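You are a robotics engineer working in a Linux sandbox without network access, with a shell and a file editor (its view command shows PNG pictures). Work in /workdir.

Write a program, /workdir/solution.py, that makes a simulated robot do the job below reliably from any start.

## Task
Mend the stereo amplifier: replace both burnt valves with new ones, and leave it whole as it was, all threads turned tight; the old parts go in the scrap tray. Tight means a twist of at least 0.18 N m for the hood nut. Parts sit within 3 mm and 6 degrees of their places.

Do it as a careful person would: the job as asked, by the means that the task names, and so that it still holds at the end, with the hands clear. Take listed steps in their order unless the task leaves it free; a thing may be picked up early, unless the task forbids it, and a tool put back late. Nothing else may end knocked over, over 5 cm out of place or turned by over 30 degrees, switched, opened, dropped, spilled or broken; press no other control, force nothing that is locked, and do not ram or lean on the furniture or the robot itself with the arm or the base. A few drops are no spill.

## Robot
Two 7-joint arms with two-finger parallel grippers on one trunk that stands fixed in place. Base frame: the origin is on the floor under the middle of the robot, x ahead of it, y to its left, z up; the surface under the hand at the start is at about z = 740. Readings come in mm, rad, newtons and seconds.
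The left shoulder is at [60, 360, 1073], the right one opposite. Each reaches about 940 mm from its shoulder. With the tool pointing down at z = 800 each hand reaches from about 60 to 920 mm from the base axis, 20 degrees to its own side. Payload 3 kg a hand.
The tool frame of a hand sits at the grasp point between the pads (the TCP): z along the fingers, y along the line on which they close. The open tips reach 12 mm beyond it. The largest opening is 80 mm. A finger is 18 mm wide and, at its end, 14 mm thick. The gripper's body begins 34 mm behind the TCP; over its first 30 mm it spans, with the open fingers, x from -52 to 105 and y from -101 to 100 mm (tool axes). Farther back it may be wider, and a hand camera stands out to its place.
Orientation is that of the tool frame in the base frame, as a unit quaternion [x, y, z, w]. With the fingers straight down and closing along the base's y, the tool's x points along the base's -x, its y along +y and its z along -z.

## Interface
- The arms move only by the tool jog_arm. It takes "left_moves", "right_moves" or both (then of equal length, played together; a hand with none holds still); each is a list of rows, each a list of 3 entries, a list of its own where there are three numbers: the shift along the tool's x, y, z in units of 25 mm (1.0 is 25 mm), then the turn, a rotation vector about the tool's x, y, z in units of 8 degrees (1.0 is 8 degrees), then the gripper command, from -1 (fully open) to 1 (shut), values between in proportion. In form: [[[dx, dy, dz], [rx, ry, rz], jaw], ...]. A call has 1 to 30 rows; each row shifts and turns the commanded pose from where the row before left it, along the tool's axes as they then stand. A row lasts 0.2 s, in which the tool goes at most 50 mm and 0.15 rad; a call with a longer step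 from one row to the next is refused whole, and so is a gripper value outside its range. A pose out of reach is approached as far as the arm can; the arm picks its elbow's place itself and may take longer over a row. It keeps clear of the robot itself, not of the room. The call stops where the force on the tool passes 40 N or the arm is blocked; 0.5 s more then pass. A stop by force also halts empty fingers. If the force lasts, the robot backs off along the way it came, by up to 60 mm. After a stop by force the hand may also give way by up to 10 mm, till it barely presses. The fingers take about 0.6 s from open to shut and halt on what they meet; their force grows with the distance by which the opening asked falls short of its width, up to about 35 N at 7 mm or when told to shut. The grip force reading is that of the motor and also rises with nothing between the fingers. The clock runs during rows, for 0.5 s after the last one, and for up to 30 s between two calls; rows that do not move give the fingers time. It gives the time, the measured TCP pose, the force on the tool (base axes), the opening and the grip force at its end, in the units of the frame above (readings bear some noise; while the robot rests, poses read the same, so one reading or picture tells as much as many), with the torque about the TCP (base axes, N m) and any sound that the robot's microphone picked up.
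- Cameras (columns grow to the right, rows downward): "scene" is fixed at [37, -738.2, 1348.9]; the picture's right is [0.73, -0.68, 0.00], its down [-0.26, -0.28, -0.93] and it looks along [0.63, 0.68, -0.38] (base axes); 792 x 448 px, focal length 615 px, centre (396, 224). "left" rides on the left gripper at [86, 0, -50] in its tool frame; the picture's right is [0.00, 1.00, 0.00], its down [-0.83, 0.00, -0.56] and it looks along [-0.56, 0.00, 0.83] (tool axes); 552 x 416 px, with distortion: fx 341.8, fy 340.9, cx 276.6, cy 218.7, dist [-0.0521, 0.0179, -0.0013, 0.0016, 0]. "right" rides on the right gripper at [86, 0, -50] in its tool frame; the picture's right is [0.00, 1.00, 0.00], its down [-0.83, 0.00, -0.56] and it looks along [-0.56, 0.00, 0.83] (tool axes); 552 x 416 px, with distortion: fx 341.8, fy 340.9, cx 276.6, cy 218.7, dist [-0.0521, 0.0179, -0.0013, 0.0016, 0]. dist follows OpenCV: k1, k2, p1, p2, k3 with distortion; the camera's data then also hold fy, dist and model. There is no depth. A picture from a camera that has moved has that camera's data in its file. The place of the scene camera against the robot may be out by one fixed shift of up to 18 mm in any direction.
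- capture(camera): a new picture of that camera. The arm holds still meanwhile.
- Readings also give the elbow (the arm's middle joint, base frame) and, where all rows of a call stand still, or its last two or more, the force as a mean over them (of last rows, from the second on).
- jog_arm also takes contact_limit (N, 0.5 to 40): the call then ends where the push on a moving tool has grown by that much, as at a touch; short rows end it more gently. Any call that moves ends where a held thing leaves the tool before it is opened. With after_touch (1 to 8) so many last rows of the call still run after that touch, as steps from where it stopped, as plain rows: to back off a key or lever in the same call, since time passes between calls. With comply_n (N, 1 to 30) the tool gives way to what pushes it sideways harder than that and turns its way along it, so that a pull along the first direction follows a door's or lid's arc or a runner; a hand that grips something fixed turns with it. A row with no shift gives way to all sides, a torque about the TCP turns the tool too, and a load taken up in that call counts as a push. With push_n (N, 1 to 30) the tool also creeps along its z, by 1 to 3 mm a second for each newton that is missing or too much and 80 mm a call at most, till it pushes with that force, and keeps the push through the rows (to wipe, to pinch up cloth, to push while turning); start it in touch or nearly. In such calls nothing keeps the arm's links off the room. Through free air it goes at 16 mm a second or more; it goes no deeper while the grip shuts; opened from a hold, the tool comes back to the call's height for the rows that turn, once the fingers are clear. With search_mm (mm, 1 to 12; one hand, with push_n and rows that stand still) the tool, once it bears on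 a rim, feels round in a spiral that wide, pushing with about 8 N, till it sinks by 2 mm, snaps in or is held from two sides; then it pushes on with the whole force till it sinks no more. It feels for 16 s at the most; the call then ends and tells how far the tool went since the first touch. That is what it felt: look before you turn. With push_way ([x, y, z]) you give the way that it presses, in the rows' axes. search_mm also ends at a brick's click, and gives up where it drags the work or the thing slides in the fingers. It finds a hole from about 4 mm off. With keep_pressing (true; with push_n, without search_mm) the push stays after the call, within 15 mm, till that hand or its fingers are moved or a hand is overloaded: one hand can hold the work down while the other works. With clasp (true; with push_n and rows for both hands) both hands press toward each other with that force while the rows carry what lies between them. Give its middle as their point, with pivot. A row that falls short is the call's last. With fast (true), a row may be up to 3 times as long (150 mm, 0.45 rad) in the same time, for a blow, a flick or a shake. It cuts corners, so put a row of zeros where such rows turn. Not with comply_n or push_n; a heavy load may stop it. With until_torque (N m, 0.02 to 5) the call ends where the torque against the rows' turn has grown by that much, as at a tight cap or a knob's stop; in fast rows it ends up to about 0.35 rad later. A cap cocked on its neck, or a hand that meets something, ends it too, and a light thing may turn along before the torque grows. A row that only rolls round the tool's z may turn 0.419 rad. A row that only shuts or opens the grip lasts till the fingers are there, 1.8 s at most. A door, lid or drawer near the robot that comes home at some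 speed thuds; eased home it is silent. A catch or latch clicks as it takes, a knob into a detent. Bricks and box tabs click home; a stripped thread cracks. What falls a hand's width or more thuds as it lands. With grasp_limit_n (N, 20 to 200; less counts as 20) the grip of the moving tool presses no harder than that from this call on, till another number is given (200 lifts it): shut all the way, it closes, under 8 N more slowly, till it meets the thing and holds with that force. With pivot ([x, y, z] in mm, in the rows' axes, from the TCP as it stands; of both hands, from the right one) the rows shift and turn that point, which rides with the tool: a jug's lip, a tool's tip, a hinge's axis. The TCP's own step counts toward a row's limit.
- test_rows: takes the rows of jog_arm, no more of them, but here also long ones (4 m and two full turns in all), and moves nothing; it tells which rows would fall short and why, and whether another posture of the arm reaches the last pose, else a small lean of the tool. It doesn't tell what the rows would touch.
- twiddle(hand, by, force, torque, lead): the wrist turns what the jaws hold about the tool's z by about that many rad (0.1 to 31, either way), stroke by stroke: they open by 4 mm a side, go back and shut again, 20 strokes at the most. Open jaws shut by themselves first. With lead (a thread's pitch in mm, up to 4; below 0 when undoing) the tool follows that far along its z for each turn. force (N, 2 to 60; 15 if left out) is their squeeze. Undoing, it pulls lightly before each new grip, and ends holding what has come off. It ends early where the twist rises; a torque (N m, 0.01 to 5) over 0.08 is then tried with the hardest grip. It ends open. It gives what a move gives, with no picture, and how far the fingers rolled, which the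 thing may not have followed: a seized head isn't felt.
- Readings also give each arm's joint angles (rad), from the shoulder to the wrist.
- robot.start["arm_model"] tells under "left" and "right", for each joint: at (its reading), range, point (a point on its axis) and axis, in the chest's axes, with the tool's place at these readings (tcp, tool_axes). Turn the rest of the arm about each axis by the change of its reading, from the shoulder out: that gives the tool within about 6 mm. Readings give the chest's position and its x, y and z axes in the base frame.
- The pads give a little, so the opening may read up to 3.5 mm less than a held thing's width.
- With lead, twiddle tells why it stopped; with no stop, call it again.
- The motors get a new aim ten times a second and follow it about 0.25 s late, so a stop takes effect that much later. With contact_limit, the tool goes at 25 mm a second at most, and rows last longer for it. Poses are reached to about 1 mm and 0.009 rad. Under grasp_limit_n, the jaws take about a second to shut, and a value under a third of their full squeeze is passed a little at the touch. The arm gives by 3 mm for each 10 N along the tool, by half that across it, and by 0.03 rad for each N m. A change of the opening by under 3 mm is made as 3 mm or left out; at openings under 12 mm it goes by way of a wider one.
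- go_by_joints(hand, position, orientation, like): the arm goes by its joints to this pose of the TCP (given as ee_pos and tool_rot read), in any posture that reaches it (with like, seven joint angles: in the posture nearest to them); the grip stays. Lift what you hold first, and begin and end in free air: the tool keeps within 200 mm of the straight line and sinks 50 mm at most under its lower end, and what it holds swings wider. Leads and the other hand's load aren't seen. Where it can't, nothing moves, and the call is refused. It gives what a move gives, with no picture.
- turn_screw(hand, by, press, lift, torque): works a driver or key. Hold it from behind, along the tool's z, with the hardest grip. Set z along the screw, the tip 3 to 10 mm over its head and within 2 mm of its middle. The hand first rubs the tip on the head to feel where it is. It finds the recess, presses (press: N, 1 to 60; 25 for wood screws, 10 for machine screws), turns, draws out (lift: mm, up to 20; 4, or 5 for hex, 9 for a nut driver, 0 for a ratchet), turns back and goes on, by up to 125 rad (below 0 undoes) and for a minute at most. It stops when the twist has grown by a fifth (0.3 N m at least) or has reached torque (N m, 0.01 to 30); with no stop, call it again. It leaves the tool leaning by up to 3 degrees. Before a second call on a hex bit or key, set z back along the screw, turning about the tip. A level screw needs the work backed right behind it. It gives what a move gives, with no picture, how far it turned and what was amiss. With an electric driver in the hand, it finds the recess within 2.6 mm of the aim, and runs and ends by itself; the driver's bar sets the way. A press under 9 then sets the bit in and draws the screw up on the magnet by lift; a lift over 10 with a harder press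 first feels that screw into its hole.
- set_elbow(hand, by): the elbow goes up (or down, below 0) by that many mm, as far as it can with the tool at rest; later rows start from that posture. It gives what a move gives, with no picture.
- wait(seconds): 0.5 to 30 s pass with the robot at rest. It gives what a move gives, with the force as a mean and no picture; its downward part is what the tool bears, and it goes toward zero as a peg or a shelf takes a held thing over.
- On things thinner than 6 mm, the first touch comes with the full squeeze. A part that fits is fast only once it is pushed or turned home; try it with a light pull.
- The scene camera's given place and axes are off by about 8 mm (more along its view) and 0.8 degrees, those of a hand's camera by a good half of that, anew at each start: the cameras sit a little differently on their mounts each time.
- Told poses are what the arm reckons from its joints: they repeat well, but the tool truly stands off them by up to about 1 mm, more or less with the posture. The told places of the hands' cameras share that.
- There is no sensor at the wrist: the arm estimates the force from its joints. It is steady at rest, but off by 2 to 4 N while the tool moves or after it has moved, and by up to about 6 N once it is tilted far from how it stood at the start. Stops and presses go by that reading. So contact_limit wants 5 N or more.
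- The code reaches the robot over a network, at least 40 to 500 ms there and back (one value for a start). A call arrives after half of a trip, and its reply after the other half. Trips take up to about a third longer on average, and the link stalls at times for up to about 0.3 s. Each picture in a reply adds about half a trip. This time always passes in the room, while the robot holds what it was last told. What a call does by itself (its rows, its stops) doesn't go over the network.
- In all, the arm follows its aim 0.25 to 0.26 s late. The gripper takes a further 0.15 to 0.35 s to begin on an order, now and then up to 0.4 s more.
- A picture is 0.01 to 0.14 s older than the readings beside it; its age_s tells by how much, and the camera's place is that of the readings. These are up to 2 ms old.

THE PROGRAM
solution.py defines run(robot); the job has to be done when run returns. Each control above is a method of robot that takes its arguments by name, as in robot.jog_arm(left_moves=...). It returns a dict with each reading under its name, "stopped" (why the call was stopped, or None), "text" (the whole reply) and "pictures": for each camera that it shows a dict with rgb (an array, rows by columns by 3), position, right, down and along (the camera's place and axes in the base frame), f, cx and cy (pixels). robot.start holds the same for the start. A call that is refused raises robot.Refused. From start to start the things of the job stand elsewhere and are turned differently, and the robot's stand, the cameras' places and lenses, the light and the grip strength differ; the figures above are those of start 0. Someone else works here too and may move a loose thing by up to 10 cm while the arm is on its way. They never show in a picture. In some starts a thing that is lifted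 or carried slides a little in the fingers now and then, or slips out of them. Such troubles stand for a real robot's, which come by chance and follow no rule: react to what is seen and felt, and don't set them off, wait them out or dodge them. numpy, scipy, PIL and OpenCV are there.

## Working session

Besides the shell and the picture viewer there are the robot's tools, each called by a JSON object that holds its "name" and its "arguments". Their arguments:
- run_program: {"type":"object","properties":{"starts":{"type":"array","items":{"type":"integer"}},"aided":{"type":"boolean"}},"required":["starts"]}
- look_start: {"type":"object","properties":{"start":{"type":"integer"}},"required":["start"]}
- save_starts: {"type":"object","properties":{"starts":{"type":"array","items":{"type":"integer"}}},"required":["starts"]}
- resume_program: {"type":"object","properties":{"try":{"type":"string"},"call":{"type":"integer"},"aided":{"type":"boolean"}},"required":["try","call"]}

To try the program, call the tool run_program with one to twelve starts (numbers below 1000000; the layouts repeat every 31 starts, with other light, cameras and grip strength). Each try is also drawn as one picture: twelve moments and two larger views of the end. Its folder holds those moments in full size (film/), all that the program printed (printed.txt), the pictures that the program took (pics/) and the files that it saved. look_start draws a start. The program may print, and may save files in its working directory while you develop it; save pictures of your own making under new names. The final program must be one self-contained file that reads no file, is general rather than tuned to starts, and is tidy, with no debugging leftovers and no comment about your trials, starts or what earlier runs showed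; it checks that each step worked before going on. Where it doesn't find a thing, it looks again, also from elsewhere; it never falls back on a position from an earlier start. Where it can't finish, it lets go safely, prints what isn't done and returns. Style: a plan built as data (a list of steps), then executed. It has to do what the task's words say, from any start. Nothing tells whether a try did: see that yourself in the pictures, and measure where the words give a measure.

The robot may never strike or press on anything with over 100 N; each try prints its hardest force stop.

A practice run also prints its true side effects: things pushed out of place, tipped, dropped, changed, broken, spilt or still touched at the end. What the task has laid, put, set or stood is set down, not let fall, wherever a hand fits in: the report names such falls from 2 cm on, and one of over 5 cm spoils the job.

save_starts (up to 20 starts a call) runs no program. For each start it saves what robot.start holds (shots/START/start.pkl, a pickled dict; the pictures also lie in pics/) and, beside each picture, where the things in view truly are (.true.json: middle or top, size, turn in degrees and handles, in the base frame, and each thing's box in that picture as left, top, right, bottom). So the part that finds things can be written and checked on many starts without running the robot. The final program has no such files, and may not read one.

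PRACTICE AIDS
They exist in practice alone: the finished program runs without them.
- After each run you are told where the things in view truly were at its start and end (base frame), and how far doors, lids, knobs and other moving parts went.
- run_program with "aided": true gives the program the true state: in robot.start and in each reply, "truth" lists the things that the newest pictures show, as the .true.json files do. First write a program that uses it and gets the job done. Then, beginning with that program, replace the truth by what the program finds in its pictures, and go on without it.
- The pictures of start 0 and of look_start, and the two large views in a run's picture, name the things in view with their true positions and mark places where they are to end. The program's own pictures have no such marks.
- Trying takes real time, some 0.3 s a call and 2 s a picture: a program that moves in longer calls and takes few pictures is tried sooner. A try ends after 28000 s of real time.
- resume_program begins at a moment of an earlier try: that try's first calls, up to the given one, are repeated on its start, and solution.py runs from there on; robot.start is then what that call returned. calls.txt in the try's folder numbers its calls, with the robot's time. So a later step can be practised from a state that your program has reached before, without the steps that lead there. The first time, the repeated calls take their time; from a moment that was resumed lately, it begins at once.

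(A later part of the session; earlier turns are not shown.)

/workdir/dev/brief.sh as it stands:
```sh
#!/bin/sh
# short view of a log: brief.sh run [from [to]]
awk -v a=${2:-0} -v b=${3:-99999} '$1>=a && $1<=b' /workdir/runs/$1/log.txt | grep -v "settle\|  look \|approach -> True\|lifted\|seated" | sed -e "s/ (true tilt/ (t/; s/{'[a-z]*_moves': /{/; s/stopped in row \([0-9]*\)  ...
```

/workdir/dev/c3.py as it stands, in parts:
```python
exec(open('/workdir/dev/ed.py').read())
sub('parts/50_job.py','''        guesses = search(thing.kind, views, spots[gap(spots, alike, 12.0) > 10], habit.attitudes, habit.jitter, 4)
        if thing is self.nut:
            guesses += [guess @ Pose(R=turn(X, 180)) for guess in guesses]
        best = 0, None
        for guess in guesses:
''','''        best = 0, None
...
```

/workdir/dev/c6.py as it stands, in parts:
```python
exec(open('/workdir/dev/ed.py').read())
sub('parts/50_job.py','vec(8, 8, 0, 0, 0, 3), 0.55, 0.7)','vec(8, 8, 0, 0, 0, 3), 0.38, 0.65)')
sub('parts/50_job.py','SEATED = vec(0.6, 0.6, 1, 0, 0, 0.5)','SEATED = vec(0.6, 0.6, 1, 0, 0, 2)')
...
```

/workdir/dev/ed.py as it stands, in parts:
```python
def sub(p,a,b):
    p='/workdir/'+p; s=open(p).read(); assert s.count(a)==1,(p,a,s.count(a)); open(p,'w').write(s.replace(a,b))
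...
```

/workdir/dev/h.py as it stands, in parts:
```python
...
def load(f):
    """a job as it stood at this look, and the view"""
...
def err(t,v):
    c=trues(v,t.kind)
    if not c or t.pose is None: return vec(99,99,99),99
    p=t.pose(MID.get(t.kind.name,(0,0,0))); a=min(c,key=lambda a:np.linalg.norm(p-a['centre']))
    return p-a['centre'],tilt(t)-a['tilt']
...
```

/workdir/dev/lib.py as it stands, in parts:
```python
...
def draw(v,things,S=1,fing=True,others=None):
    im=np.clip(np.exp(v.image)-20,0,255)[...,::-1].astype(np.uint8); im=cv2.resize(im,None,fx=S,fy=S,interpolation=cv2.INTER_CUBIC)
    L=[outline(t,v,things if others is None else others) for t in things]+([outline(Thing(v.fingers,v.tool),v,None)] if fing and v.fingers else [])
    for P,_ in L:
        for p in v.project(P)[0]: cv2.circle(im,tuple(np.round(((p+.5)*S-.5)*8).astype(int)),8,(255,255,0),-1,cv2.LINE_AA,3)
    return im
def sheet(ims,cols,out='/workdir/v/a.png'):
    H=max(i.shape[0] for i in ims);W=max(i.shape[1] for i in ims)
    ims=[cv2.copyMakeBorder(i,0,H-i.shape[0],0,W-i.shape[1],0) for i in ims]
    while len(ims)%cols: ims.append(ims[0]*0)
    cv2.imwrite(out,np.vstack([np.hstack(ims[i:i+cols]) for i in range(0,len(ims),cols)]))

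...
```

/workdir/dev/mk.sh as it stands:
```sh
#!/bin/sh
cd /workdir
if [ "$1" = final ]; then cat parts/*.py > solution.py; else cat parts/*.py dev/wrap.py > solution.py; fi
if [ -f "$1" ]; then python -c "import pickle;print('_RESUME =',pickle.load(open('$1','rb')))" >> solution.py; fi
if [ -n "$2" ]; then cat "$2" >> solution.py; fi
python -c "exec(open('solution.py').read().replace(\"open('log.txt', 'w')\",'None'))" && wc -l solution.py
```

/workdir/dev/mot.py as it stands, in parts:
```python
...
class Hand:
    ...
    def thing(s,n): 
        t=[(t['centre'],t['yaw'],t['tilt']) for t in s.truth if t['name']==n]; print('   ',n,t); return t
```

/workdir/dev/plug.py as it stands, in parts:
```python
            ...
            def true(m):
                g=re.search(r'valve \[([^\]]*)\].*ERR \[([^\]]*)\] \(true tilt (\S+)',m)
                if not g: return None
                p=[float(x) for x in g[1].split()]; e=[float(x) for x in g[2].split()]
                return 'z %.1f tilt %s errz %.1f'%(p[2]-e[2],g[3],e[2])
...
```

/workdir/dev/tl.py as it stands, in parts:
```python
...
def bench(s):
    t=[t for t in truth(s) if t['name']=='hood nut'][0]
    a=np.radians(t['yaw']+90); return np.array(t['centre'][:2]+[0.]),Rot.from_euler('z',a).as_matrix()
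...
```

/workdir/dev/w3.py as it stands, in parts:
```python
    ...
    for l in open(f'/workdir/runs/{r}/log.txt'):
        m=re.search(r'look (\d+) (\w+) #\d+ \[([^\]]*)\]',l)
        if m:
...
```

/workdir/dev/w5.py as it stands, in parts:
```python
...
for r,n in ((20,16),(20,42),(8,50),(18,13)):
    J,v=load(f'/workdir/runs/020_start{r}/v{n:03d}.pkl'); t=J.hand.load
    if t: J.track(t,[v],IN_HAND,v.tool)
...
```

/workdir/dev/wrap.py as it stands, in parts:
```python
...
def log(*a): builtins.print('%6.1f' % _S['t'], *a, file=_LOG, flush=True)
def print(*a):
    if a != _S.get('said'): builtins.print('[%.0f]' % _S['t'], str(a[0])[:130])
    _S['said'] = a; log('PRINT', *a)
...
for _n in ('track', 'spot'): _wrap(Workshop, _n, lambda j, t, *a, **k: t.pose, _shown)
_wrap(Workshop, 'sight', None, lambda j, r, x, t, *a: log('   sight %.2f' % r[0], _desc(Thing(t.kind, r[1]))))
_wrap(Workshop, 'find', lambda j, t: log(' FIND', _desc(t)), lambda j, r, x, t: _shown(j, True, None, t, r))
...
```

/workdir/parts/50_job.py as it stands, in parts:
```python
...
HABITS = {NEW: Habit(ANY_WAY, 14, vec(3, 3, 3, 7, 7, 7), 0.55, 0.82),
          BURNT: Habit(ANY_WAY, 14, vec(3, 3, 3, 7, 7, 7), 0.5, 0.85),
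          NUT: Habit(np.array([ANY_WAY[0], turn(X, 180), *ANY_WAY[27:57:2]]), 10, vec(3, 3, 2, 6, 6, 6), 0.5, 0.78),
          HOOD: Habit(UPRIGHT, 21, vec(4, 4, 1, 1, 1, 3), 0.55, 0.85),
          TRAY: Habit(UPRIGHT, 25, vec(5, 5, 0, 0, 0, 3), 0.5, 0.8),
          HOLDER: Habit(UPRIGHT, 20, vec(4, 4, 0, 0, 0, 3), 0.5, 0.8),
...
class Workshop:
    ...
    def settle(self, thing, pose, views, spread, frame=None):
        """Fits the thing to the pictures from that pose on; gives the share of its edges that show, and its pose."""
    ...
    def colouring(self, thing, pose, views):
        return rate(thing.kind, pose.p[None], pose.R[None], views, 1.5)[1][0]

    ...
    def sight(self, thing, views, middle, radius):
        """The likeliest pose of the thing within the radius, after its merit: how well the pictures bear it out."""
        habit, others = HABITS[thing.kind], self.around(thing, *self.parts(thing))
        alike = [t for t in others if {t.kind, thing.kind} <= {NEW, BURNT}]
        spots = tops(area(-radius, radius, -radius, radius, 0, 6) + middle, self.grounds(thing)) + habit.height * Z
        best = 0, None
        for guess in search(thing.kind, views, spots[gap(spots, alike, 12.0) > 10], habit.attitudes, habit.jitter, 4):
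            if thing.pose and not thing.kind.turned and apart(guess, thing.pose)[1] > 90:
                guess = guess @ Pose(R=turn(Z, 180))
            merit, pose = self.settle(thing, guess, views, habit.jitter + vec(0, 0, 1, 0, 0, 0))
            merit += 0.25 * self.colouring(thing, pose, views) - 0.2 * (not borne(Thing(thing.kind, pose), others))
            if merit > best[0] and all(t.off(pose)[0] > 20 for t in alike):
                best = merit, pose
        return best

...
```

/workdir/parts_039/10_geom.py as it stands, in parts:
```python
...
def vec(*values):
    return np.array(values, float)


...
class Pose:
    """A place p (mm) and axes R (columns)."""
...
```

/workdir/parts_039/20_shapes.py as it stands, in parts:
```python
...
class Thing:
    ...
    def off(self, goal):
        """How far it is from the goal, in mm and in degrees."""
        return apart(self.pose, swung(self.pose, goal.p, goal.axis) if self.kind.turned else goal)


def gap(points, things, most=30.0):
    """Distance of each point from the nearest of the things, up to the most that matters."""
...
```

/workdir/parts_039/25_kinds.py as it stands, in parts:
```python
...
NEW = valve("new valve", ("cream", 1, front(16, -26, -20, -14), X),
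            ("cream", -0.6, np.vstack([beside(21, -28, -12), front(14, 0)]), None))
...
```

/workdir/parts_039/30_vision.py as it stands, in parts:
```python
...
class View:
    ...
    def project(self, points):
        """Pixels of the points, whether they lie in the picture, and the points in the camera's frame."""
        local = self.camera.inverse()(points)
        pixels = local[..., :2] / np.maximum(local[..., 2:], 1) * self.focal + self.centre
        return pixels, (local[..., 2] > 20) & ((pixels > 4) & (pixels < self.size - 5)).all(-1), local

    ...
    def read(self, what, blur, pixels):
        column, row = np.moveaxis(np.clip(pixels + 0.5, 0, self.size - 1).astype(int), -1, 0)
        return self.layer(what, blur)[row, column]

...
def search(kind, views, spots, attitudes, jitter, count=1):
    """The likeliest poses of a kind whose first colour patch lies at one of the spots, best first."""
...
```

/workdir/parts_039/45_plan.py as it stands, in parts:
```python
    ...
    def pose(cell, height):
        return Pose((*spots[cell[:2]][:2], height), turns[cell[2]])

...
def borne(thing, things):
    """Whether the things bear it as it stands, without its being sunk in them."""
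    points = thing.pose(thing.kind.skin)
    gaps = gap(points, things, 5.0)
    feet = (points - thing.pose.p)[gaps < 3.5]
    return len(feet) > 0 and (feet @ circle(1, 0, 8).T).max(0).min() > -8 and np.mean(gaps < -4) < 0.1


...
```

```bash
cd /workdir && W=190 sh dev/brief.sh 039_start225 | awk '/STEP find the amplifier/,/STEP unscrew/'; echo ...; W=190 sh dev/brief.sh 039_start225 | awk '/STEP plug a new valve into the right/,/STEP put the hood/' | grep -v set_elbow
```

```text
 0.0 STEP find the amplifier #0
 0.0 bench [762.4 2.3 744. ] tilt 0.0 yaw 0.1 | amplifier [734.4 2.7 817. ] tilt 0.0 yaw -1.1
 15.6 #5 set_elbow {'hand': 'right', 'by': 200} [ 329.7 -480.1 1230.3] F [0.4 2.2 2.4] w 71.0 | None | 
 31.5 fit 0.93/1033 0.96/255
 31.5 fit 0.93/1033 0.96/252
 31.5 calibrated left True [ 1.8 1.3 -1.9] [0.2 0.1 0.3] bias [0. 0. 0.] amplifier [732. 2.6 816.7] tilt 0.0 yaw -0.0 ERR [ 0. 0.6 -0.3] (t 0 yaw -90.0)
 31.5 STEP look over the left end of the mat #20
 45.0 bench [761.3 2.8 743.7] tilt 0.0 yaw 0.3 ERR [ 2.3 0.8 -0.3] (t 0 yaw -90.0) | amplifier [732. 2.6 816.7] tilt 0.0 yaw -0.0 ERR [ 0. 0.6 -0.3] (true tilt 0 yaw -90.0)
 45.0 sight 0.00 tray none
 45.0 NOT SEEN tray none 
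 45.0 sight 0.98 holder [718.9 262.5 758.3] tilt 0.0 yaw -0.1 ERR [-0.1 0.5 0.3] (t 0 yaw -90.0)
 45.0 seen holder [718.9 262.5 758.3] tilt 0.0 yaw -0.1 ERR [-0.1 0.5 0.3] (t 0 yaw -90.0) 
 45.0 sight 1.01 new valve [714.4 338.2 764. ] tilt 92.0 dir 10 ERR [ 0.4 0.2 -0. ] (t 92 yaw 10.0)
 45.0 seen new valve [714.4 338.2 764. ] tilt 92.0 dir 10 ERR [ 0.4 0.2 -0. ] (t 92 yaw 10.0) 
 45.0 sight 0.59 new valve [718.6 234.8 816.9] tilt 1.4 dir 126 ERR [-0.4 0.8 18.9] (t 0 yaw -90.0)
 45.0 NOT SEEN new valve none 
 45.0 STEP look over the right end of the mat #30
 77.7 fit 0.89/1033 0.97/174
 77.7 fit 0.89/1033 0.97/174
 77.7 calibrated right True [ 2.3 -3.8 4.9] [ 0.3 -0.2 -0. ] bias [-0.4 0.6 -0.3] amplifier [732. 2.5 816.7] tilt 0.0 yaw -0.1 ERR [ 0. 0.5 -0.3] (t 0 yaw -90.0)
 91.3 bench [759.9 2.2 743.7] tilt 0.0 yaw 0.1 ERR [ 0.9 0.2 -0.3] (t 0 yaw -90.0) | amplifier [732. 2.5 816.7] tilt 0.0 yaw -0.1 ERR [ 0. 0.5 -0.3] (true tilt 0 yaw -90.0)
 91.3 sight 1.16 tray [ 729.7 -277.1 765. ] tilt 0.0 yaw 0.0 ERR [0.7 0.9 0. ] (t 0 yaw -90.0)
 91.3 seen tray [ 729.7 -277.1 765. ] tilt 0.0 yaw 0.0 ERR [0.7 0.9 0. ] (t 0 yaw -90.0) 
 91.3 sight 0.51 new valve [795.7 -88. 863.1] tilt 92.0 dir -82 ERR [ 76.7 -322. 65.1] (t 0 yaw -90.0)
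 91.3 NOT SEEN new valve none 
 91.3 STEP find the scrap tray and the new valves #60
 91.3 FIND new valve none
 114.9 #72 set_elbow {'hand': 'left', 'by': 200} [ 746.9 287.4 1000.7] F [-0.5 0.2 -0.1] w 50.0 | None | 
 116.1 sight 0.81 new valve [718.2 238. 799.7] tilt 22.8 dir 79 ERR [-0.8 4. 1.7] (t 0 yaw -90.0)
 127.5 sight 0.67 new valve [722.3 228.2 814.7] tilt 15.1 dir -64 ERR [ 3.3 -5.8 16.7] (t 0 yaw -90.0)
 140.1 sight 0.74 new valve [719. 234.2 815.3] tilt 1.6 dir 108 ERR [ 0. 0.2 17.3] (t 0 yaw -90.0)
 152.0 sight 0.53 new valve [730. 284.1 783. ] tilt 92.0 dir 72 ERR [ 11. 50.1 -15. ] (t 0 yaw -90.0)
 161.1 sight 0.36 new valve [729.6 484.5 754.8] tilt 92.0 dir -82 ERR [ 15.6 146.5 -9.2] (t 92 yaw 10.0)
 173.9 sight 0.42 new valve [714.3 139.2 765.7] tilt 67.7 dir -163 ERR [ -4.7 -94.8 -32.3] (t 0 yaw -90.0)
 186.3 sight 0.27 new valve [911.8 75.6 769.6] tilt 52.8 dir 124 ERR [ 192.8 -158.4 -28.4] (t 0 yaw -90.0)
 199.4 #138 set_elbow {'hand': 'right', 'by': 200} [ 488.8 -316.9 1109.6] F [1.2 1.3 0.7] w 50.0 | None | 
 209.1 #145 set_elbow {'hand': 'right', 'by': 200} [ 720.4 -225.2 1001.5] F [2.5 2. 3.5] w 50.0 | None | 
 210.3 sight 0.52 new valve [771.6 -71. 870.5] tilt 60.0 dir -137 ERR [ 52.6 -305. 72.5] (t 0 yaw -90.0)
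 220.9 sight 0.39 new valve [802.3 -45.2 852.8] tilt 114.8 dir 63 ERR [ 83.3 -279.2 54.8] (t 0 yaw -90.0)
 233.3 sight 0.36 new valve [ 840.3 -452.1 754.6] tilt 92.0 dir 93 ERR [ 121.3 -686.1 -43.4] (t 0 yaw -90.0)
 233.3 seen new valve [718.2 238. 799.7] tilt 22.8 dir 79 ERR [-0.8 4. 1.7] (t 0 yaw -90.0) 
 233.3 STEP unscrew the hood nut and set it aside #166
...
 663.5 STEP plug a new valve into the right socket #315
 663.5 approach left new valve [718.2 238. 799.7] tilt 22.8 dir 79 ERR [-0.8 4. 1.7] (t 0 yaw -90.0) lean -15 cost 1.7 [ 0. 0. 14.]
 694.5 seen new valve [719.6 235.2 799.1] tilt 21.3 dir 73 ERR [0.6 1.2 1.1] (t 0 yaw -90.0) moved 3.2 mm 2.7 deg
 699.2 #327 jog_arm {10, 'contact_limit': 8} [719.3 239.9 812.4] F [ 0. -2.1 0.1] w 49.8 | None | 
 701.0 shut on 28.2
 702.6 hover left [703.6 -39.7 834.2] cost 1.7
 710.9 seen new valve [703.9 -39.2 863.3] tilt 12.9 dir -115 ERR [0.9 0.8 2.3] (t 22 yaw -100.0) moved 1.1 mm 12.7 deg
 710.9 seen amplifier [732.2 2.9 816.4] tilt 0.0 yaw 0.0 ERR [ 0.2 0.9 -0.6] (t 0 yaw -90.0) moved 1.2 mm 0.1 deg
 712.7 hover -> [ 1.4 2.9 -2.1] 12.8 deg
 714.1 #338 jog_arm {4, 'contact_limit': 6} [704.2 -36.5 862.8] F [-1.6 -0.1 2.5] w 28.0 | None | 
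 722.5 #339 jog_arm {5, 'push_n': 28, 'search_mm': 4} [702.7 -41. 855. ] F [-0.6 -1. 2.1] w 28.0 | @5 it sank and bears again, or is held from two sides | 
 723.9 hover left [704.3 -39.1 833.4] cost 1.7
 726.6 seen new valve [703.6 -39.5 860. ] tilt 8.8 dir -113 ERR [0.6 0.5 1. ] (t 9 yaw -100.0) moved 1.4 mm 8.7 deg
 726.6 seen amplifier [732.4 2.7 816.3] tilt 0.0 yaw 0.1 ERR [ 0.4 0.7 -0.7] (t 0 yaw -90.0) moved 0.3 mm 0.1 deg
 728.4 hover -> [1.4 2.2 0.5] 8.7 deg
 729.8 #347 jog_arm {4, 'contact_limit': 6} [704.5 -34.5 861.8] F [-0.3 -1.5 -0.2] w 28.0 | None | 
 733.4 #348 jog_arm {5, 'push_n': 28, 'search_mm': 4} [705.6 -34. 848.1] F [-1.1 -1.3 -1.1] w 28.0 | @5 it sank and bears again, or is held from two sides | snap 
 733.4 release new valve [704.7 -38.8 834.8] tilt 0.1 dir -29 ERR [0.7 1.2 0.8] (t 0 yaw -101.0) w 28.0
 737.8 seen new valve [704.3 -39. 832.8] tilt 2.6 dir 60 ERR [ 0.3 1. -1.2] (t 0 yaw -101.0) moved 2.0 mm 2.6 deg
 737.8 STEP plug a new valve into the left socket #352
 737.8 move_over new valve 8.3
 737.8 approach left new valve [714.4 338.2 764. ] tilt 92.0 dir 10 ERR [ 0.4 -1.8 -0. ] (t 92 yaw 85.0) lean 90 cost 4.7 [-10. 0. 6.]
 756.3 seen new valve [714.6 339.6 763.6] tilt 92.0 dir 10 ERR [ 0.6 -0.4 -0.4] (t 92 yaw 85.0) moved 1.5 mm 0.3 deg
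 761.1 #361 jog_arm {10, 'contact_limit': 8} [718.1 344.7 772. ] F [-0.8 -0.3 -0.1] w 33.0 | None | 
 762.3 shut on 27.2
 763.9 hover left [639.4 242. 762.6] cost 8.3
 767.9 seen new valve [639.1 243.2 807.1] tilt 91.8 dir 70 ERR [ 0.1 -0.8 0.1] (t 92 yaw -13.0) moved 0.7 mm 0.2 deg
 769.4 hover -> [-0.2 -0.6 -0.3] 0.5 deg
 773.5 #371 jog_arm {12, 'contact_limit': 5} [639. 247.3 772.8] F [-0.4 -0.8 -0.1] w 27.2 | @12 TOUCH
 774.3 release new valve [638.7 241.9 763.9] tilt 91.8 dir 70 ERR [ 0.7 -0.1 0.9] (t 92 yaw -13.0) w 27.2
 778.5 seen new valve [637.2 242.3 763. ] tilt 92.0 dir 70 ERR [ 0.2 0.3 -0. ] (t 92 yaw -10.0) moved 1.8 mm 0.3 deg
 778.5 approach left new valve [637.2 242.3 763. ] tilt 92.0 dir 70 ERR [ 0.2 0.3 -0. ] (t 92 yaw -10.0) lean 45 cost 1.6 [-2.8 0. 24.8]
 784.8 seen new valve [637.7 242. 763.6] tilt 92.0 dir 69 ERR [ 0.7 -0. 0.6] (t 92 yaw -10.0) moved 0.9 mm 0.7 deg
 789.6 #383 jog_arm {10, 'contact_limit': 8} [645.1 265.1 764.4] F [ 0. -2.1 0.1] w 33.2 | None | 
 790.6 shut on 27.8
 792.2 hover left [704.3 44.6 833.3] cost 2.0
 802.4 seen new valve [705.2 45.5 860.9] tilt 0.2 dir 61 ERR [ 0.2 -0.5 -0.1] (t 0 yaw 79.0) moved 0.7 mm 0.6 deg
 802.4 seen amplifier [732. 1.6 817.3] tilt 0.0 yaw -0.1 ERR [ 0. -0.4 0.3] (t 0 yaw -90.0) moved 1.4 mm 0.2 deg
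 804.0 hover -> [-0.6 -1.8 0.9] 0.3 deg
 805.4 #394 jog_arm {4, 'contact_limit': 6} [704.2 45.9 874. ] F [-0.4 -2.4 0.3] w 27.8 | None | 
 809.4 #395 jog_arm {5, 'push_n': 28, 'search_mm': 4} [704.4 46.2 859. ] F [-1.2 -2.6 1.5] w 27.8 | @5 it sank and bears again, or is held from two sides | snap 
 809.4 release new valve [704.7 43.9 834.5] tilt 0.3 dir 20 ERR [ 0.7 -0.1 0.5] (t 0 yaw 79.0) w 27.8
 813.6 seen new valve [704.5 44.6 833.3] tilt 0.9 dir -90 ERR [ 0.5 0.6 -0.7] (t 0 yaw 79.0) moved 1.4 mm 1.1 deg
 813.6 STEP put the hood back on #399
```

```bash
cd /workdir && export OMP_NUM_THREADS=1 && grep "look \|settle\|sight" runs/039_start225/log.txt | awk '$1>=30 && $1<=141' | cut -c1-170 | grep -v "tray\|holder"; cat > dev/s6.py <<'E'
exec(open('/workdir/dev/h.py').read())
ims=[]
for n in (4,5,11,12,13,14):
    J,v=load(f'/workdir/runs/039_start225/v{n:03d}.pkl')
    t=Thing(NEW,Pose((719,234.5,798))); c=v.project(t.pose.p[None])[0][0]*3
    im=draw(v,[t],3,False); x,y=np.clip(c.astype(int)-200,0,None); ims.append(im[y:y+400,x:x+400])
sheet(ims,3)
E
python dev/s6.py; grep -l "798.0\]" runs/*/printed.txt 2>/dev/null | head; python - <<'E'
import json,glob
for s in range(31):
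    T={}
    for c in ('scene','left','right'):
        for t in json.load(open(f'/workdir/shots/{s}/pics/000_{c}.true.json'))['things']:
            if t['name']=='new valve': T[tuple(t['centre'])]=t['tilt']
    odd={k:v for k,v in T.items() if abs(v-92)>4}
    if odd or len(T)<2: print(s,len(T),odd)
E
```

```text
  31.5   look 3 left #20 [ 728.7   -4.8 1001.3] axis [   0   -1 -100] w 50.0 q [ 0.1  0.9  0.7  1.1 -0.6  1.4 -2.8]
  31.5 STEP look over the left end of the mat #20
  39.1   look 4 left #25 [818.8 282.9 991.2] axis [  -1    0 -100] w 50.0 q [-0.2  0.9  0.6  1.1 -0.5  1.3 -2.5]
  45.0   look 5 left #30 [715.2 301.2 991.9] axis [   0    1 -100] w 50.0 q [-0.2  0.4  0.4  1.7 -0.2  1.  -0.5]
  45.0     settle 0.79 0.81/101 c 0.88 new valve [714.4 338.2 764. ] tilt 92.0 dir 10 ERR [ 0.4  0.2 -0. ] (true tilt 92 yaw 10.0)
  45.0     settle 0.79 0.81/101 c 0.88 new valve [714.4 338.2 764. ] tilt 92.0 dir 10 ERR [ 0.4  0.2 -0. ] (true tilt 92 yaw 10.0)
  45.0     settle 0.79 0.81/101 c 0.88 new valve [714.4 338.2 764. ] tilt 92.0 dir 10 ERR [ 0.4  0.2 -0. ] (true tilt 92 yaw 10.0)
  45.0     settle 0.79 0.81/101 c 0.88 new valve [714.4 338.2 764. ] tilt 92.0 dir 10 ERR [ 0.4  0.2 -0. ] (true tilt 92 yaw 10.0)
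  45.0    sight 1.01 new valve [714.4 338.2 764. ] tilt 92.0 dir 10 ERR [ 0.4  0.2 -0. ] (true tilt 92 yaw 10.0)
  45.0     settle 0.57 0.59/88 c 0.70 new valve [718.8 234.5 818.1] tilt 0.4 dir -54 ERR [-0.2  0.5 20.1] (true tilt 0 yaw -90.0)
  45.0     settle 0.61 0.63/88 c 0.72 new valve [718.6 234.8 816.9] tilt 1.4 dir 126 ERR [-0.4  0.8 18.9] (true tilt 0 yaw -90.0)
  45.0     settle 0.59 0.61/88 c 0.70 new valve [718.9 233.9 817.7] tilt 1.9 dir -91 ERR [-0.1 -0.1 19.7] (true tilt 0 yaw -90.0)
  45.0     settle 0.57 0.59/88 c 0.70 new valve [720.  232.4 816.3] tilt 5.4 dir -58 ERR [ 1.  -1.6 18.3] (true tilt 0 yaw -90.0)
  45.0    sight 0.59 new valve [718.6 234.8 816.9] tilt 1.4 dir 126 ERR [-0.4  0.8 18.9] (true tilt 0 yaw -90.0)
  45.0 STEP look over the right end of the mat #30
  67.3   look 6 right #40 [ 680.7    1.1 1000.1] axis [   0    0 -100] w 50.0 q [ 0.3  0.6  0.4  1.4 -0.2  1.2  0.7]
  73.0   look 7 right #45 [ 716.3  -19.6 1000.5] axis [   0    0 -100] w 50.0 q [ 0.   0.8  0.7  1.2 -0.5  1.3 -1.4]
  77.7   look 8 right #50 [ 727.3   11.5 1000. ] axis [   0   -1 -100] w 50.0 q [ 0.1  1.   0.8  1.  -0.7  1.4 -2.7]
  85.4   look 9 right #55 [ 819.5 -278.3  992.7] axis [   0    0 -100] w 50.0 q [-0.3  0.9  0.7  1.  -0.6  1.4 -2.5]
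  91.3   look 10 right #60 [ 715.9 -296.3  992.3] axis [   0    0 -100] w 50.0 q [-0.3  0.5  0.5  1.7 -0.2  1.  -0.5]
  91.3     settle 0.34 0.37/32 c 0.58 new valve [795.4 -72.5 862.7] tilt 92.0 dir -93 ERR [  76.4 -306.5   64.7] (true tilt 0 yaw -90.0)
  91.3     settle 0.39 0.42/39 c 0.45 new valve [795.7 -88.  863.1] tilt 92.0 dir -82 ERR [  76.7 -322.    65.1] (true tilt 0 yaw -90.0)
  91.3     settle 0.25 0.27/47 c 0.62 new valve [792.6 -45.3 862.5] tilt 92.0 dir 91 ERR [  73.6 -279.3   64.5] (true tilt 0 yaw -90.0)
  91.3     settle 0.30 0.32/50 c 0.51 new valve [794.1 -41.1 852.2] tilt 98.0 dir 79 ERR [  75.1 -275.1   54.2] (true tilt 0 yaw -90.0)
  91.3    sight 0.51 new valve [795.7 -88.  863.1] tilt 92.0 dir -82 ERR [  76.7 -322.    65.1] (true tilt 0 yaw -90.0)
 108.8   look 11 left #68 [658.4 236.  999.9] axis [   0    0 -100] w 50.0 q [-0.3  0.3  0.6  1.9 -0.2  1.   0.3]
 116.1   look 12 left #74 [ 748.1  287.4 1000.6] axis [   0    0 -100] w 50.0 q [-0.3  0.6  0.5  1.5 -0.3  1.1 -1.8]
 116.1     settle 0.80 0.82/88 c 0.15 new valve [718.7 234.2 798.3] tilt 0.0 dir -118 ERR [-0.3  0.2  0.3] (true tilt 0 yaw -90.0)
 116.1     settle 0.69 0.71/82 c 0.49 new valve [718.2 238.  799.7] tilt 22.8 dir 79 ERR [-0.8  4.   1.7] (true tilt 0 yaw -90.0)
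 116.1     settle 0.59 0.61/88 c 0.37 new valve [716.9 229.6 798.2] tilt 0.0 dir 136 ERR [-2.1 -4.4  0.2] (true tilt 0 yaw -90.0)
 116.1     settle 0.52 0.53/107 c 0.56 new valve [706.5 222.9 761.2] tilt 133.3 dir -146 ERR [-12.5 -11.1 -36.8] (true tilt 0 yaw -90.0)
 116.1    sight 0.81 new valve [718.2 238.  799.7] tilt 22.8 dir 79 ERR [-0.8  4.   1.7] (true tilt 0 yaw -90.0)
 121.3   look 13 left #78 [ 719.9  229.6 1001.1] axis [   0    0 -100] w 50.0 q [-0.2  0.5  0.5  1.6 -0.3  1.1 -1.7]
 127.5   look 14 left #83 [ 628.3  176.  1001.2] axis [   0    0 -100] w 50.0 q [ 0.   0.2  0.3  2.  -0.1  1.   0.4]
 127.5     settle 0.60 0.62/86 c 0.74 new valve [719.1 234.2 817.8] tilt 0.7 dir -122 ERR [ 0.1  0.2 19.8] (true tilt 0 yaw -90.0)
 127.5     settle 0.77 0.80/86 c 0.28 new valve [718.9 234.1 798.8] tilt 0.0 dir -50 ERR [-0.1  0.1  0.8] (true tilt 0 yaw -90.0)
 127.5     settle 0.49 0.34/86 c 0.71 new valve [722.3 228.2 814.7] tilt 15.1 dir -64 ERR [ 3.3 -5.8 16.7] (true tilt 0 yaw -90.0)
 127.5     settle 0.49 0.51/86 c 0.35 new valve [728.9 237.2 799.2] tilt 0.0 dir 5 ERR [9.9 3.2 1.2] (true tilt 0 yaw -90.0)
 127.5    sight 0.67 new valve [722.3 228.2 814.7] tilt 15.1 dir -64 ERR [ 3.3 -5.8 16.7] (true tilt 0 yaw -90.0)
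 133.0   look 15 left #87 [ 627.8  351.4 1000.9] axis [   0    0 -100] w 50.0 q [-0.1  0.1  0.2  2.1 -0.   0.9  0. ]
 140.1   look 16 left #93 [ 735.6  390.9 1002.3] axis [   0    0 -100] w 50.0 q [-0.4  0.5  0.4  1.6 -0.2  1.1 -2.4]
 140.1     settle 0.55 0.57/88 c 0.65 new valve [721.7 241.6 815.1] tilt 21.9 dir 68 ERR [ 2.7  7.6 17.1] (true tilt 0 yaw -90.0)
 140.1     settle 0.58 0.60/88 c 0.63 new valve [719.  234.2 815.3] tilt 1.6 dir 108 ERR [ 0.   0.2 17.3] (true tilt 0 yaw -90.0)
 140.1     settle 0.54 0.56/86 c 0.57 new valve [712.5 238.7 815.2] tilt 20.9 dir 145 ERR [-6.5  4.7 17.2] (true tilt 0 yaw -90.0)
 140.1     settle 0.54 0.56/80 c 0.32 new valve [720.8 236.5 796.1] tilt 34.3 dir 63 ERR [ 1.8  2.5 -1.9] (true tilt 0 yaw -90.0)
 140.1    sight 0.74 new valve [719.  234.2 815.3] tilt 1.6 dir 108 ERR [ 0.   0.2 17.3] (true tilt 0 yaw -90.0)
1 2 {(666.0, 72.0, 777.0): 59}
8 2 {(719.0, 234.0, 798.0): 0}
14 2 {(504.0, 289.0, 761.0): 105}
29 2 {(667.0, 383.0, 767.0): 98}
```

View /workdir/v/a.png

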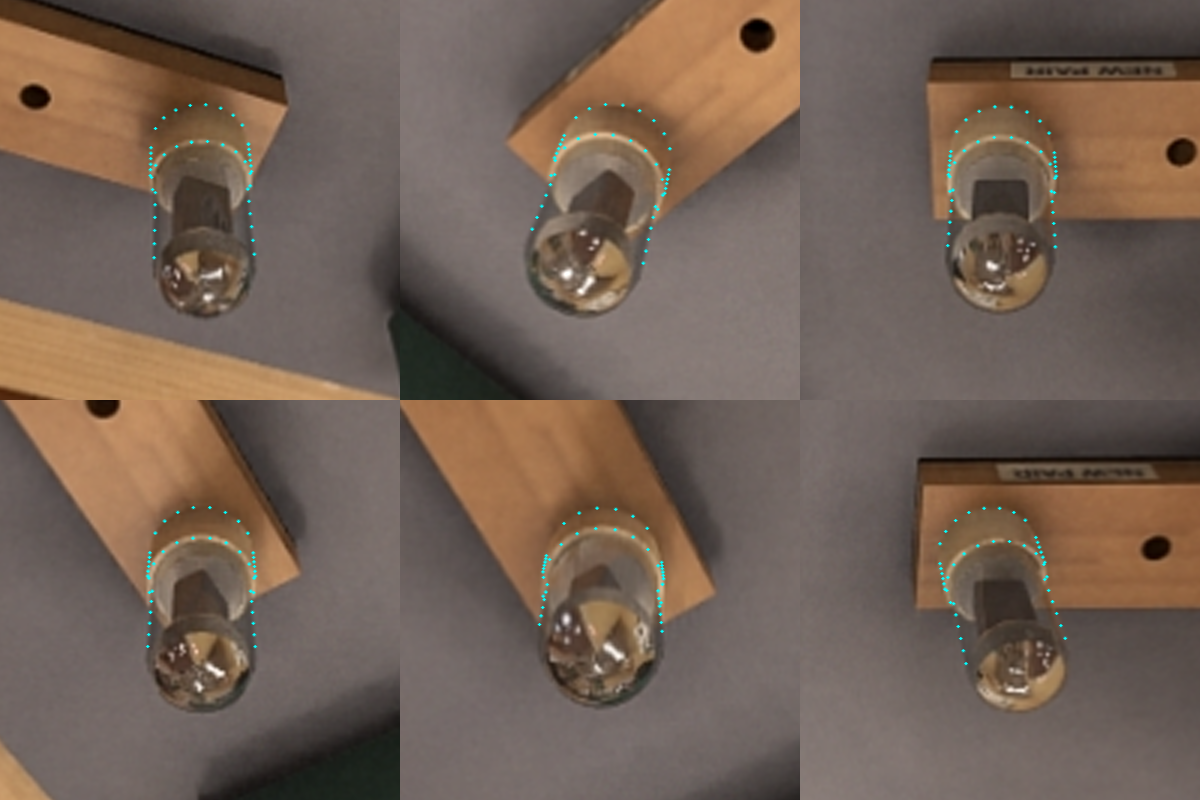

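```bash
cd /workdir && export OMP_NUM_THREADS=1 && python - <<'E'
exec(open('dev/ed.py').read())
sub('parts/50_job.py','''        best = 0, None
        for guess in search(thing.kind, views, spots[gap(spots, alike, 12.0) > 10], habit.attitudes, habit.jitter, 4):
''','''        guesses = search(thing.kind, views, spots[gap(spots, alike, 12.0) > 10], habit.attitudes, habit.jitter, 4)
        holes = [self.holder.pose @ hole for hole in HOLES if thing.kind is NEW and self.holder.known]
        best = 0, None
        for guess in guesses + [hole for hole in holes if np.linalg.norm(hole.p - middle) < radius]:
''')
sub('parts/50_job.py','''            merit += 0.25 * self.colouring(thing, pose, views) - 0.2 * (not borne(Thing(thing.kind, pose), others))
''','''            trial = Thing(thing.kind, pose)
            if any(max(trial.off(hole)) < 4 for hole in holes):        # there its base takes on the wood's colour
                merit += 0.15
            else:
                merit += 0.25 * self.colouring(thing, pose, views) - 0.2 * (not borne(trial, others))
''')
sub('parts/50_job.py','''LEG = 9   ''','''HOLES = [Pose((0, y, 50)) for y in (-28, 28)]                                        # valves standing in the holder
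LEG = 9   ''')
E
cat > dev/s7.py <<'E'
exec(open('/workdir/dev/h.py').read())
import re
for r in sorted(glob.glob('runs/020_start8')+glob.glob('runs/03[479]*')+glob.glob('runs/029*'))[int(sys.argv[1])::2]:
    L=open(r+'/log.txt').read(); part=L[L.index('STEP look over the left'):L.index('STEP look over the right')]
    ns=[int(n) for n in re.findall(r'look (\d+) ',part)][-2:]
    J,_=load(f'{r}/v{ns[-1]+1:03d}.pkl'); V=[load(f'{r}/v{n:03d}.pkl')[1] for n in ns]
    if not J.holder.known: print(r,'holder unknown'); continue
    t=J.new[1]; t.known=False; out=[]
    for h in HOLES:
        h=J.holder.pose@h; s,p=J.settle(t,h,V,HABITS[NEW].jitter+vec(0,0,1,0,0,0)); out.append((s,*Thing(NEW,p).off(h)))
    if max(o[0] for o in out)>.4: 
        m,p=J.sight(t,V,J.bench.pose((0,260,10)),190); print(r,np.array(out).ravel(),'sight %.2f'%m,err(Thing(NEW,p),V[0]),flush=True)
E
(python dev/s7.py 0 > /tmp/o0.txt 2>&1 & python dev/s7.py 1 > /tmp/o1.txt 2>&1; wait); cat /tmp/o0.txt /tmp/o1.txt
```

```text
runs/020_start8 [ 0.79  0.43  0.    0.34 12.7   0.  ] sight 0.94 (array([ 0.52,  0.89, -0.46]), np.float64(0.0))
runs/039_start225 [ 0.75  0.39  0.    0.28 12.72  0.  ] sight 0.90 (array([-0.17,  0.53,  0.64]), np.float64(0.0))
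```

```bash
cd /workdir && grep "sight\|look " runs/039_start221/log.txt | awk '$1>=60 && $1<=200' | cut -c1-150; grep "sight\|look \|settle" runs/039_start222/log.txt | awk '$1>=530 && $1<=565' | cut -c1-150; echo; grep -h "sight" runs/03[479]*/log.txt | grep "new valve" | awk '$3<0.9' | grep -v "ERR \[ *-\?[0-9][0-9]" | cut -c1-140 | head -30
```

```text
  65.6   look 5 left #37 [ 616.  -127.7 1001.1] axis [   0    0 -100] w 50.0 q [ 0.2  0.8  0.8  1.2 -0.6  1.3 -1.1]
  73.0   look 6 left #42 [ 622.  -163.7 1000.9] axis [   0    0 -100] w 50.0 q [ 0.3  1.   1.   1.  -0.8  1.5 -2.8]
  84.4   look 7 left #48 [726.6 116.2 992.1] axis [   0    0 -100] w 50.0 q [ 0.1  0.6  0.3  1.4 -0.2  1.1 -2.7]
  91.9   look 8 left #53 [635.9 169.7 991.7] axis [   0    0 -100] w 50.0 q [ 0.3  0.3  0.   1.9 -0.   0.9 -0.7]
  91.9    sight 0.00 tray none
  91.9    sight 1.12 holder [619.1 112.1 757.2] tilt 0.0 yaw 0.3 ERR [ 0.1  0.1 -0.8] (true tilt 0 yaw -90.0)
  91.9    sight 0.95 new valve [640.8 181.7 763. ] tilt 92.0 dir 154 ERR [-0.2 -0.3 -1. ] (true tilt 92 yaw 154.0)
  91.9    sight 0.74 new valve [650.7  45.2 763. ] tilt 92.0 dir 2 ERR [ 0.7  0.2 -1. ] (true tilt 92 yaw -2.0)
  91.9 STEP look over the right end of the mat #53
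 118.1   look 9 right #63 [ 599.4 -406.2  992.3] axis [   0    0 -100] w 50.0 q [-0.6  0.1  0.5  2.2 -0.1  0.9 -0. ]
 125.9   look 10 right #68 [ 690.8 -458.8  992.6] axis [   0    0 -100] w 50.0 q [-0.8  0.4  0.7  1.8 -0.3  1.  -2. ]
 125.9    sight 1.17 tray [ 628.9 -428.1  764.4] tilt 0.0 yaw -0.0 ERR [-0.1 -0.1 -0.6] (true tilt 0 yaw -90.0)
 125.9    sight 0.51 new valve [ 711.1 -224.8  861.3] tilt 92.0 dir -89 ERR [  61.1 -269.8   97.3] (true tilt 92 yaw -2.0)
 139.8   look 11 right #73 [ 681.1   -6.6 1002.6] axis [   0    0 -100] w 50.0 q [-0.   0.7  0.7  1.4 -0.5  1.2 -1.3]
 147.4   look 12 right #78 [ 590.    45.4 1000.9] axis [   1    0 -100] w 50.0 q [ 0.2  0.5  0.5  1.7 -0.2  1.1  0.8]
 147.4    sight 0.88 new valve [650.3  44.  763.1] tilt 92.0 dir -2 ERR [ 0.3 -1.  -0.9] (true tilt 92 yaw -2.0)
 158.4   look 13 right #84 [ 603.5 -147.8  945.2] axis [   0    0 -100] w 46.9 q [-0.2  0.3  0.6  2.1 -0.2  0.8 -0.7]
 541.0   look 25 right #205 [ 569.  -226.9 1001.3] axis [   0    0 -100] w 43.7 q [ 0.   0.   0.2  2.2 -0.   0.9  0.3]
 547.9   look 26 right #210 [ 661.  -281.8 1001.3] axis [   0    0 -100] w 43.7 q [-0.1  0.2  0.3  1.9 -0.1  1.  -1.9]
 547.9     settle 0.92 0.94/148 c 0.73 tray [ 630.1 -228.   764.4] tilt 0.0 yaw 0.2 ERR [ 1.1 -0.  -0.6] (true tilt 0 yaw -90.0)
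 547.9     settle 0.67 0.68/103 c 0.62 burnt valve [ 633.2 -191.6  766.9] tilt 92.0 dir -178 ERR [ 1.2  0.4 -1.1] (true tilt 92 yaw -84.0)
 547.9     settle 0.49 0.53/44 c 0.50 burnt valve [ 439.6 -274.6  749.8] tilt 54.8 dir -48 ERR [-193.4  -29.6  -17.2] (true tilt 93 yaw 89.0)
 547.9     settle 0.67 0.68/103 c 0.62 burnt valve [ 633.2 -191.6  766.9] tilt 92.0 dir -178 ERR [ 1.2  0.4 -1.1] (true tilt 92 yaw -84.0)
 547.9     settle 0.67 0.68/103 c 0.62 burnt valve [ 633.2 -191.6  766.9] tilt 92.0 dir -178 ERR [ 1.2  0.4 -1.1] (true tilt 92 yaw -84.0)
 547.9    sight 0.82 burnt valve [ 633.2 -191.6  766.9] tilt 92.0 dir -178 ERR [ 1.2  0.4 -1.1] (true tilt 92 yaw -84.0)
 547.9     settle 0.86 0.88/107 c 0.66 burnt valve [ 633.7 -245.3  766.6] tilt 92.0 dir -0 ERR [ 0.7 -0.3 -0.4] (true tilt 93 yaw 89.0)
 553.7   look 27 right #214 [ 665.7 -246.  1001.9] axis [   0    0 -100] w 43.7 q [-0.1  0.3  0.3  1.9 -0.1  1.  -1.8]
 560.6   look 28 right #219 [ 575.4 -192.8 1001.4] axis [   0    0 -100] w 43.7 q [ 0.1  0.1  0.2  2.2 -0.   0.9  0.3]
 560.6     settle 0.80 0.82/105 c 0.67 burnt valve [ 633.2 -191.8  767. ] tilt 92.0 dir -178 ERR [ 1.2  0.2 -1. ] (true tilt 92 yaw -84.0)
 560.6     settle 0.80 0.82/105 c 0.67 burnt valve [ 633.2 -191.8  767. ] tilt 92.0 dir -178 ERR [ 1.2  0.2 -1. ] (true tilt 92 yaw -84.0)
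 560.6     settle 0.62 0.64/77 c 0.56 burnt valve [ 624.6 -191.7  757.6] tilt 62.4 dir -178 ERR [ -7.4   0.3 -10.4] (true tilt 92 yaw -84.0)
 560.6     settle 0.80 0.82/105 c 0.67 burnt valve [ 633.2 -191.8  767. ] tilt 92.0 dir -178 ERR [ 1.2  0.2 -1. ] (true tilt 92 yaw -84.0)
 560.6    sight 0.97 burnt valve [ 633.2 -191.8  767. ] tilt 92.0 dir -178 ERR [ 1.2  0.2 -1. ] (true tilt 92 yaw -84.0)

 754.8    sight 0.66 new valve [632.4 336.6 763.7] tilt 59.0 dir 37 ERR [-5.6  1.6  0.7] (true tilt 92 yaw 118.0)
  91.9    sight 0.74 new valve [650.7  45.2 763. ] tilt 92.0 dir 2 ERR [ 0.7  0.2 -1. ] (true tilt 92 yaw -2.0)
 147.4    sight 0.88 new valve [650.3  44.  763.1] tilt 92.0 dir -2 ERR [ 0.3 -1.  -0.9] (true tilt 92 yaw -2.0)
  51.6    sight 0.86 new valve [592.2 392.9 762.5] tilt 92.0 dir -26 ERR [ 1.2  0.9 -0.5] (true tilt 92 yaw 51.0)
  45.9    sight 0.89 new valve [598.6 300.1 763. ] tilt 92.0 dir 123 ERR [-0.4  1.1 -1. ] (true tilt 92 yaw 124.0)
  45.0    sight 0.59 new valve [718.6 234.8 816.9] tilt 1.4 dir 126 ERR [-0.4  0.8 18.9] (true tilt 0 yaw -90.0)
 116.1    sight 0.81 new valve [718.2 238.  799.7] tilt 22.8 dir 79 ERR [-0.8  4.   1.7] (true tilt 0 yaw -90.0)
 127.5    sight 0.67 new valve [722.3 228.2 814.7] tilt 15.1 dir -64 ERR [ 3.3 -5.8 16.7] (true tilt 0 yaw -90.0)
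 140.1    sight 0.74 new valve [719.  234.2 815.3] tilt 1.6 dir 108 ERR [ 0.   0.2 17.3] (true tilt 0 yaw -90.0)
 173.9    sight 0.42 new valve [714.3 139.2 765.7] tilt 67.7 dir -163 ERR [ -4.7 -94.8 -32.3] (true tilt 0 yaw -90.0)
```

```bash
cd /workdir && awk 'length>120' parts/*.py; sh dev/mk.sh
```

```text
1878 solution.py
```

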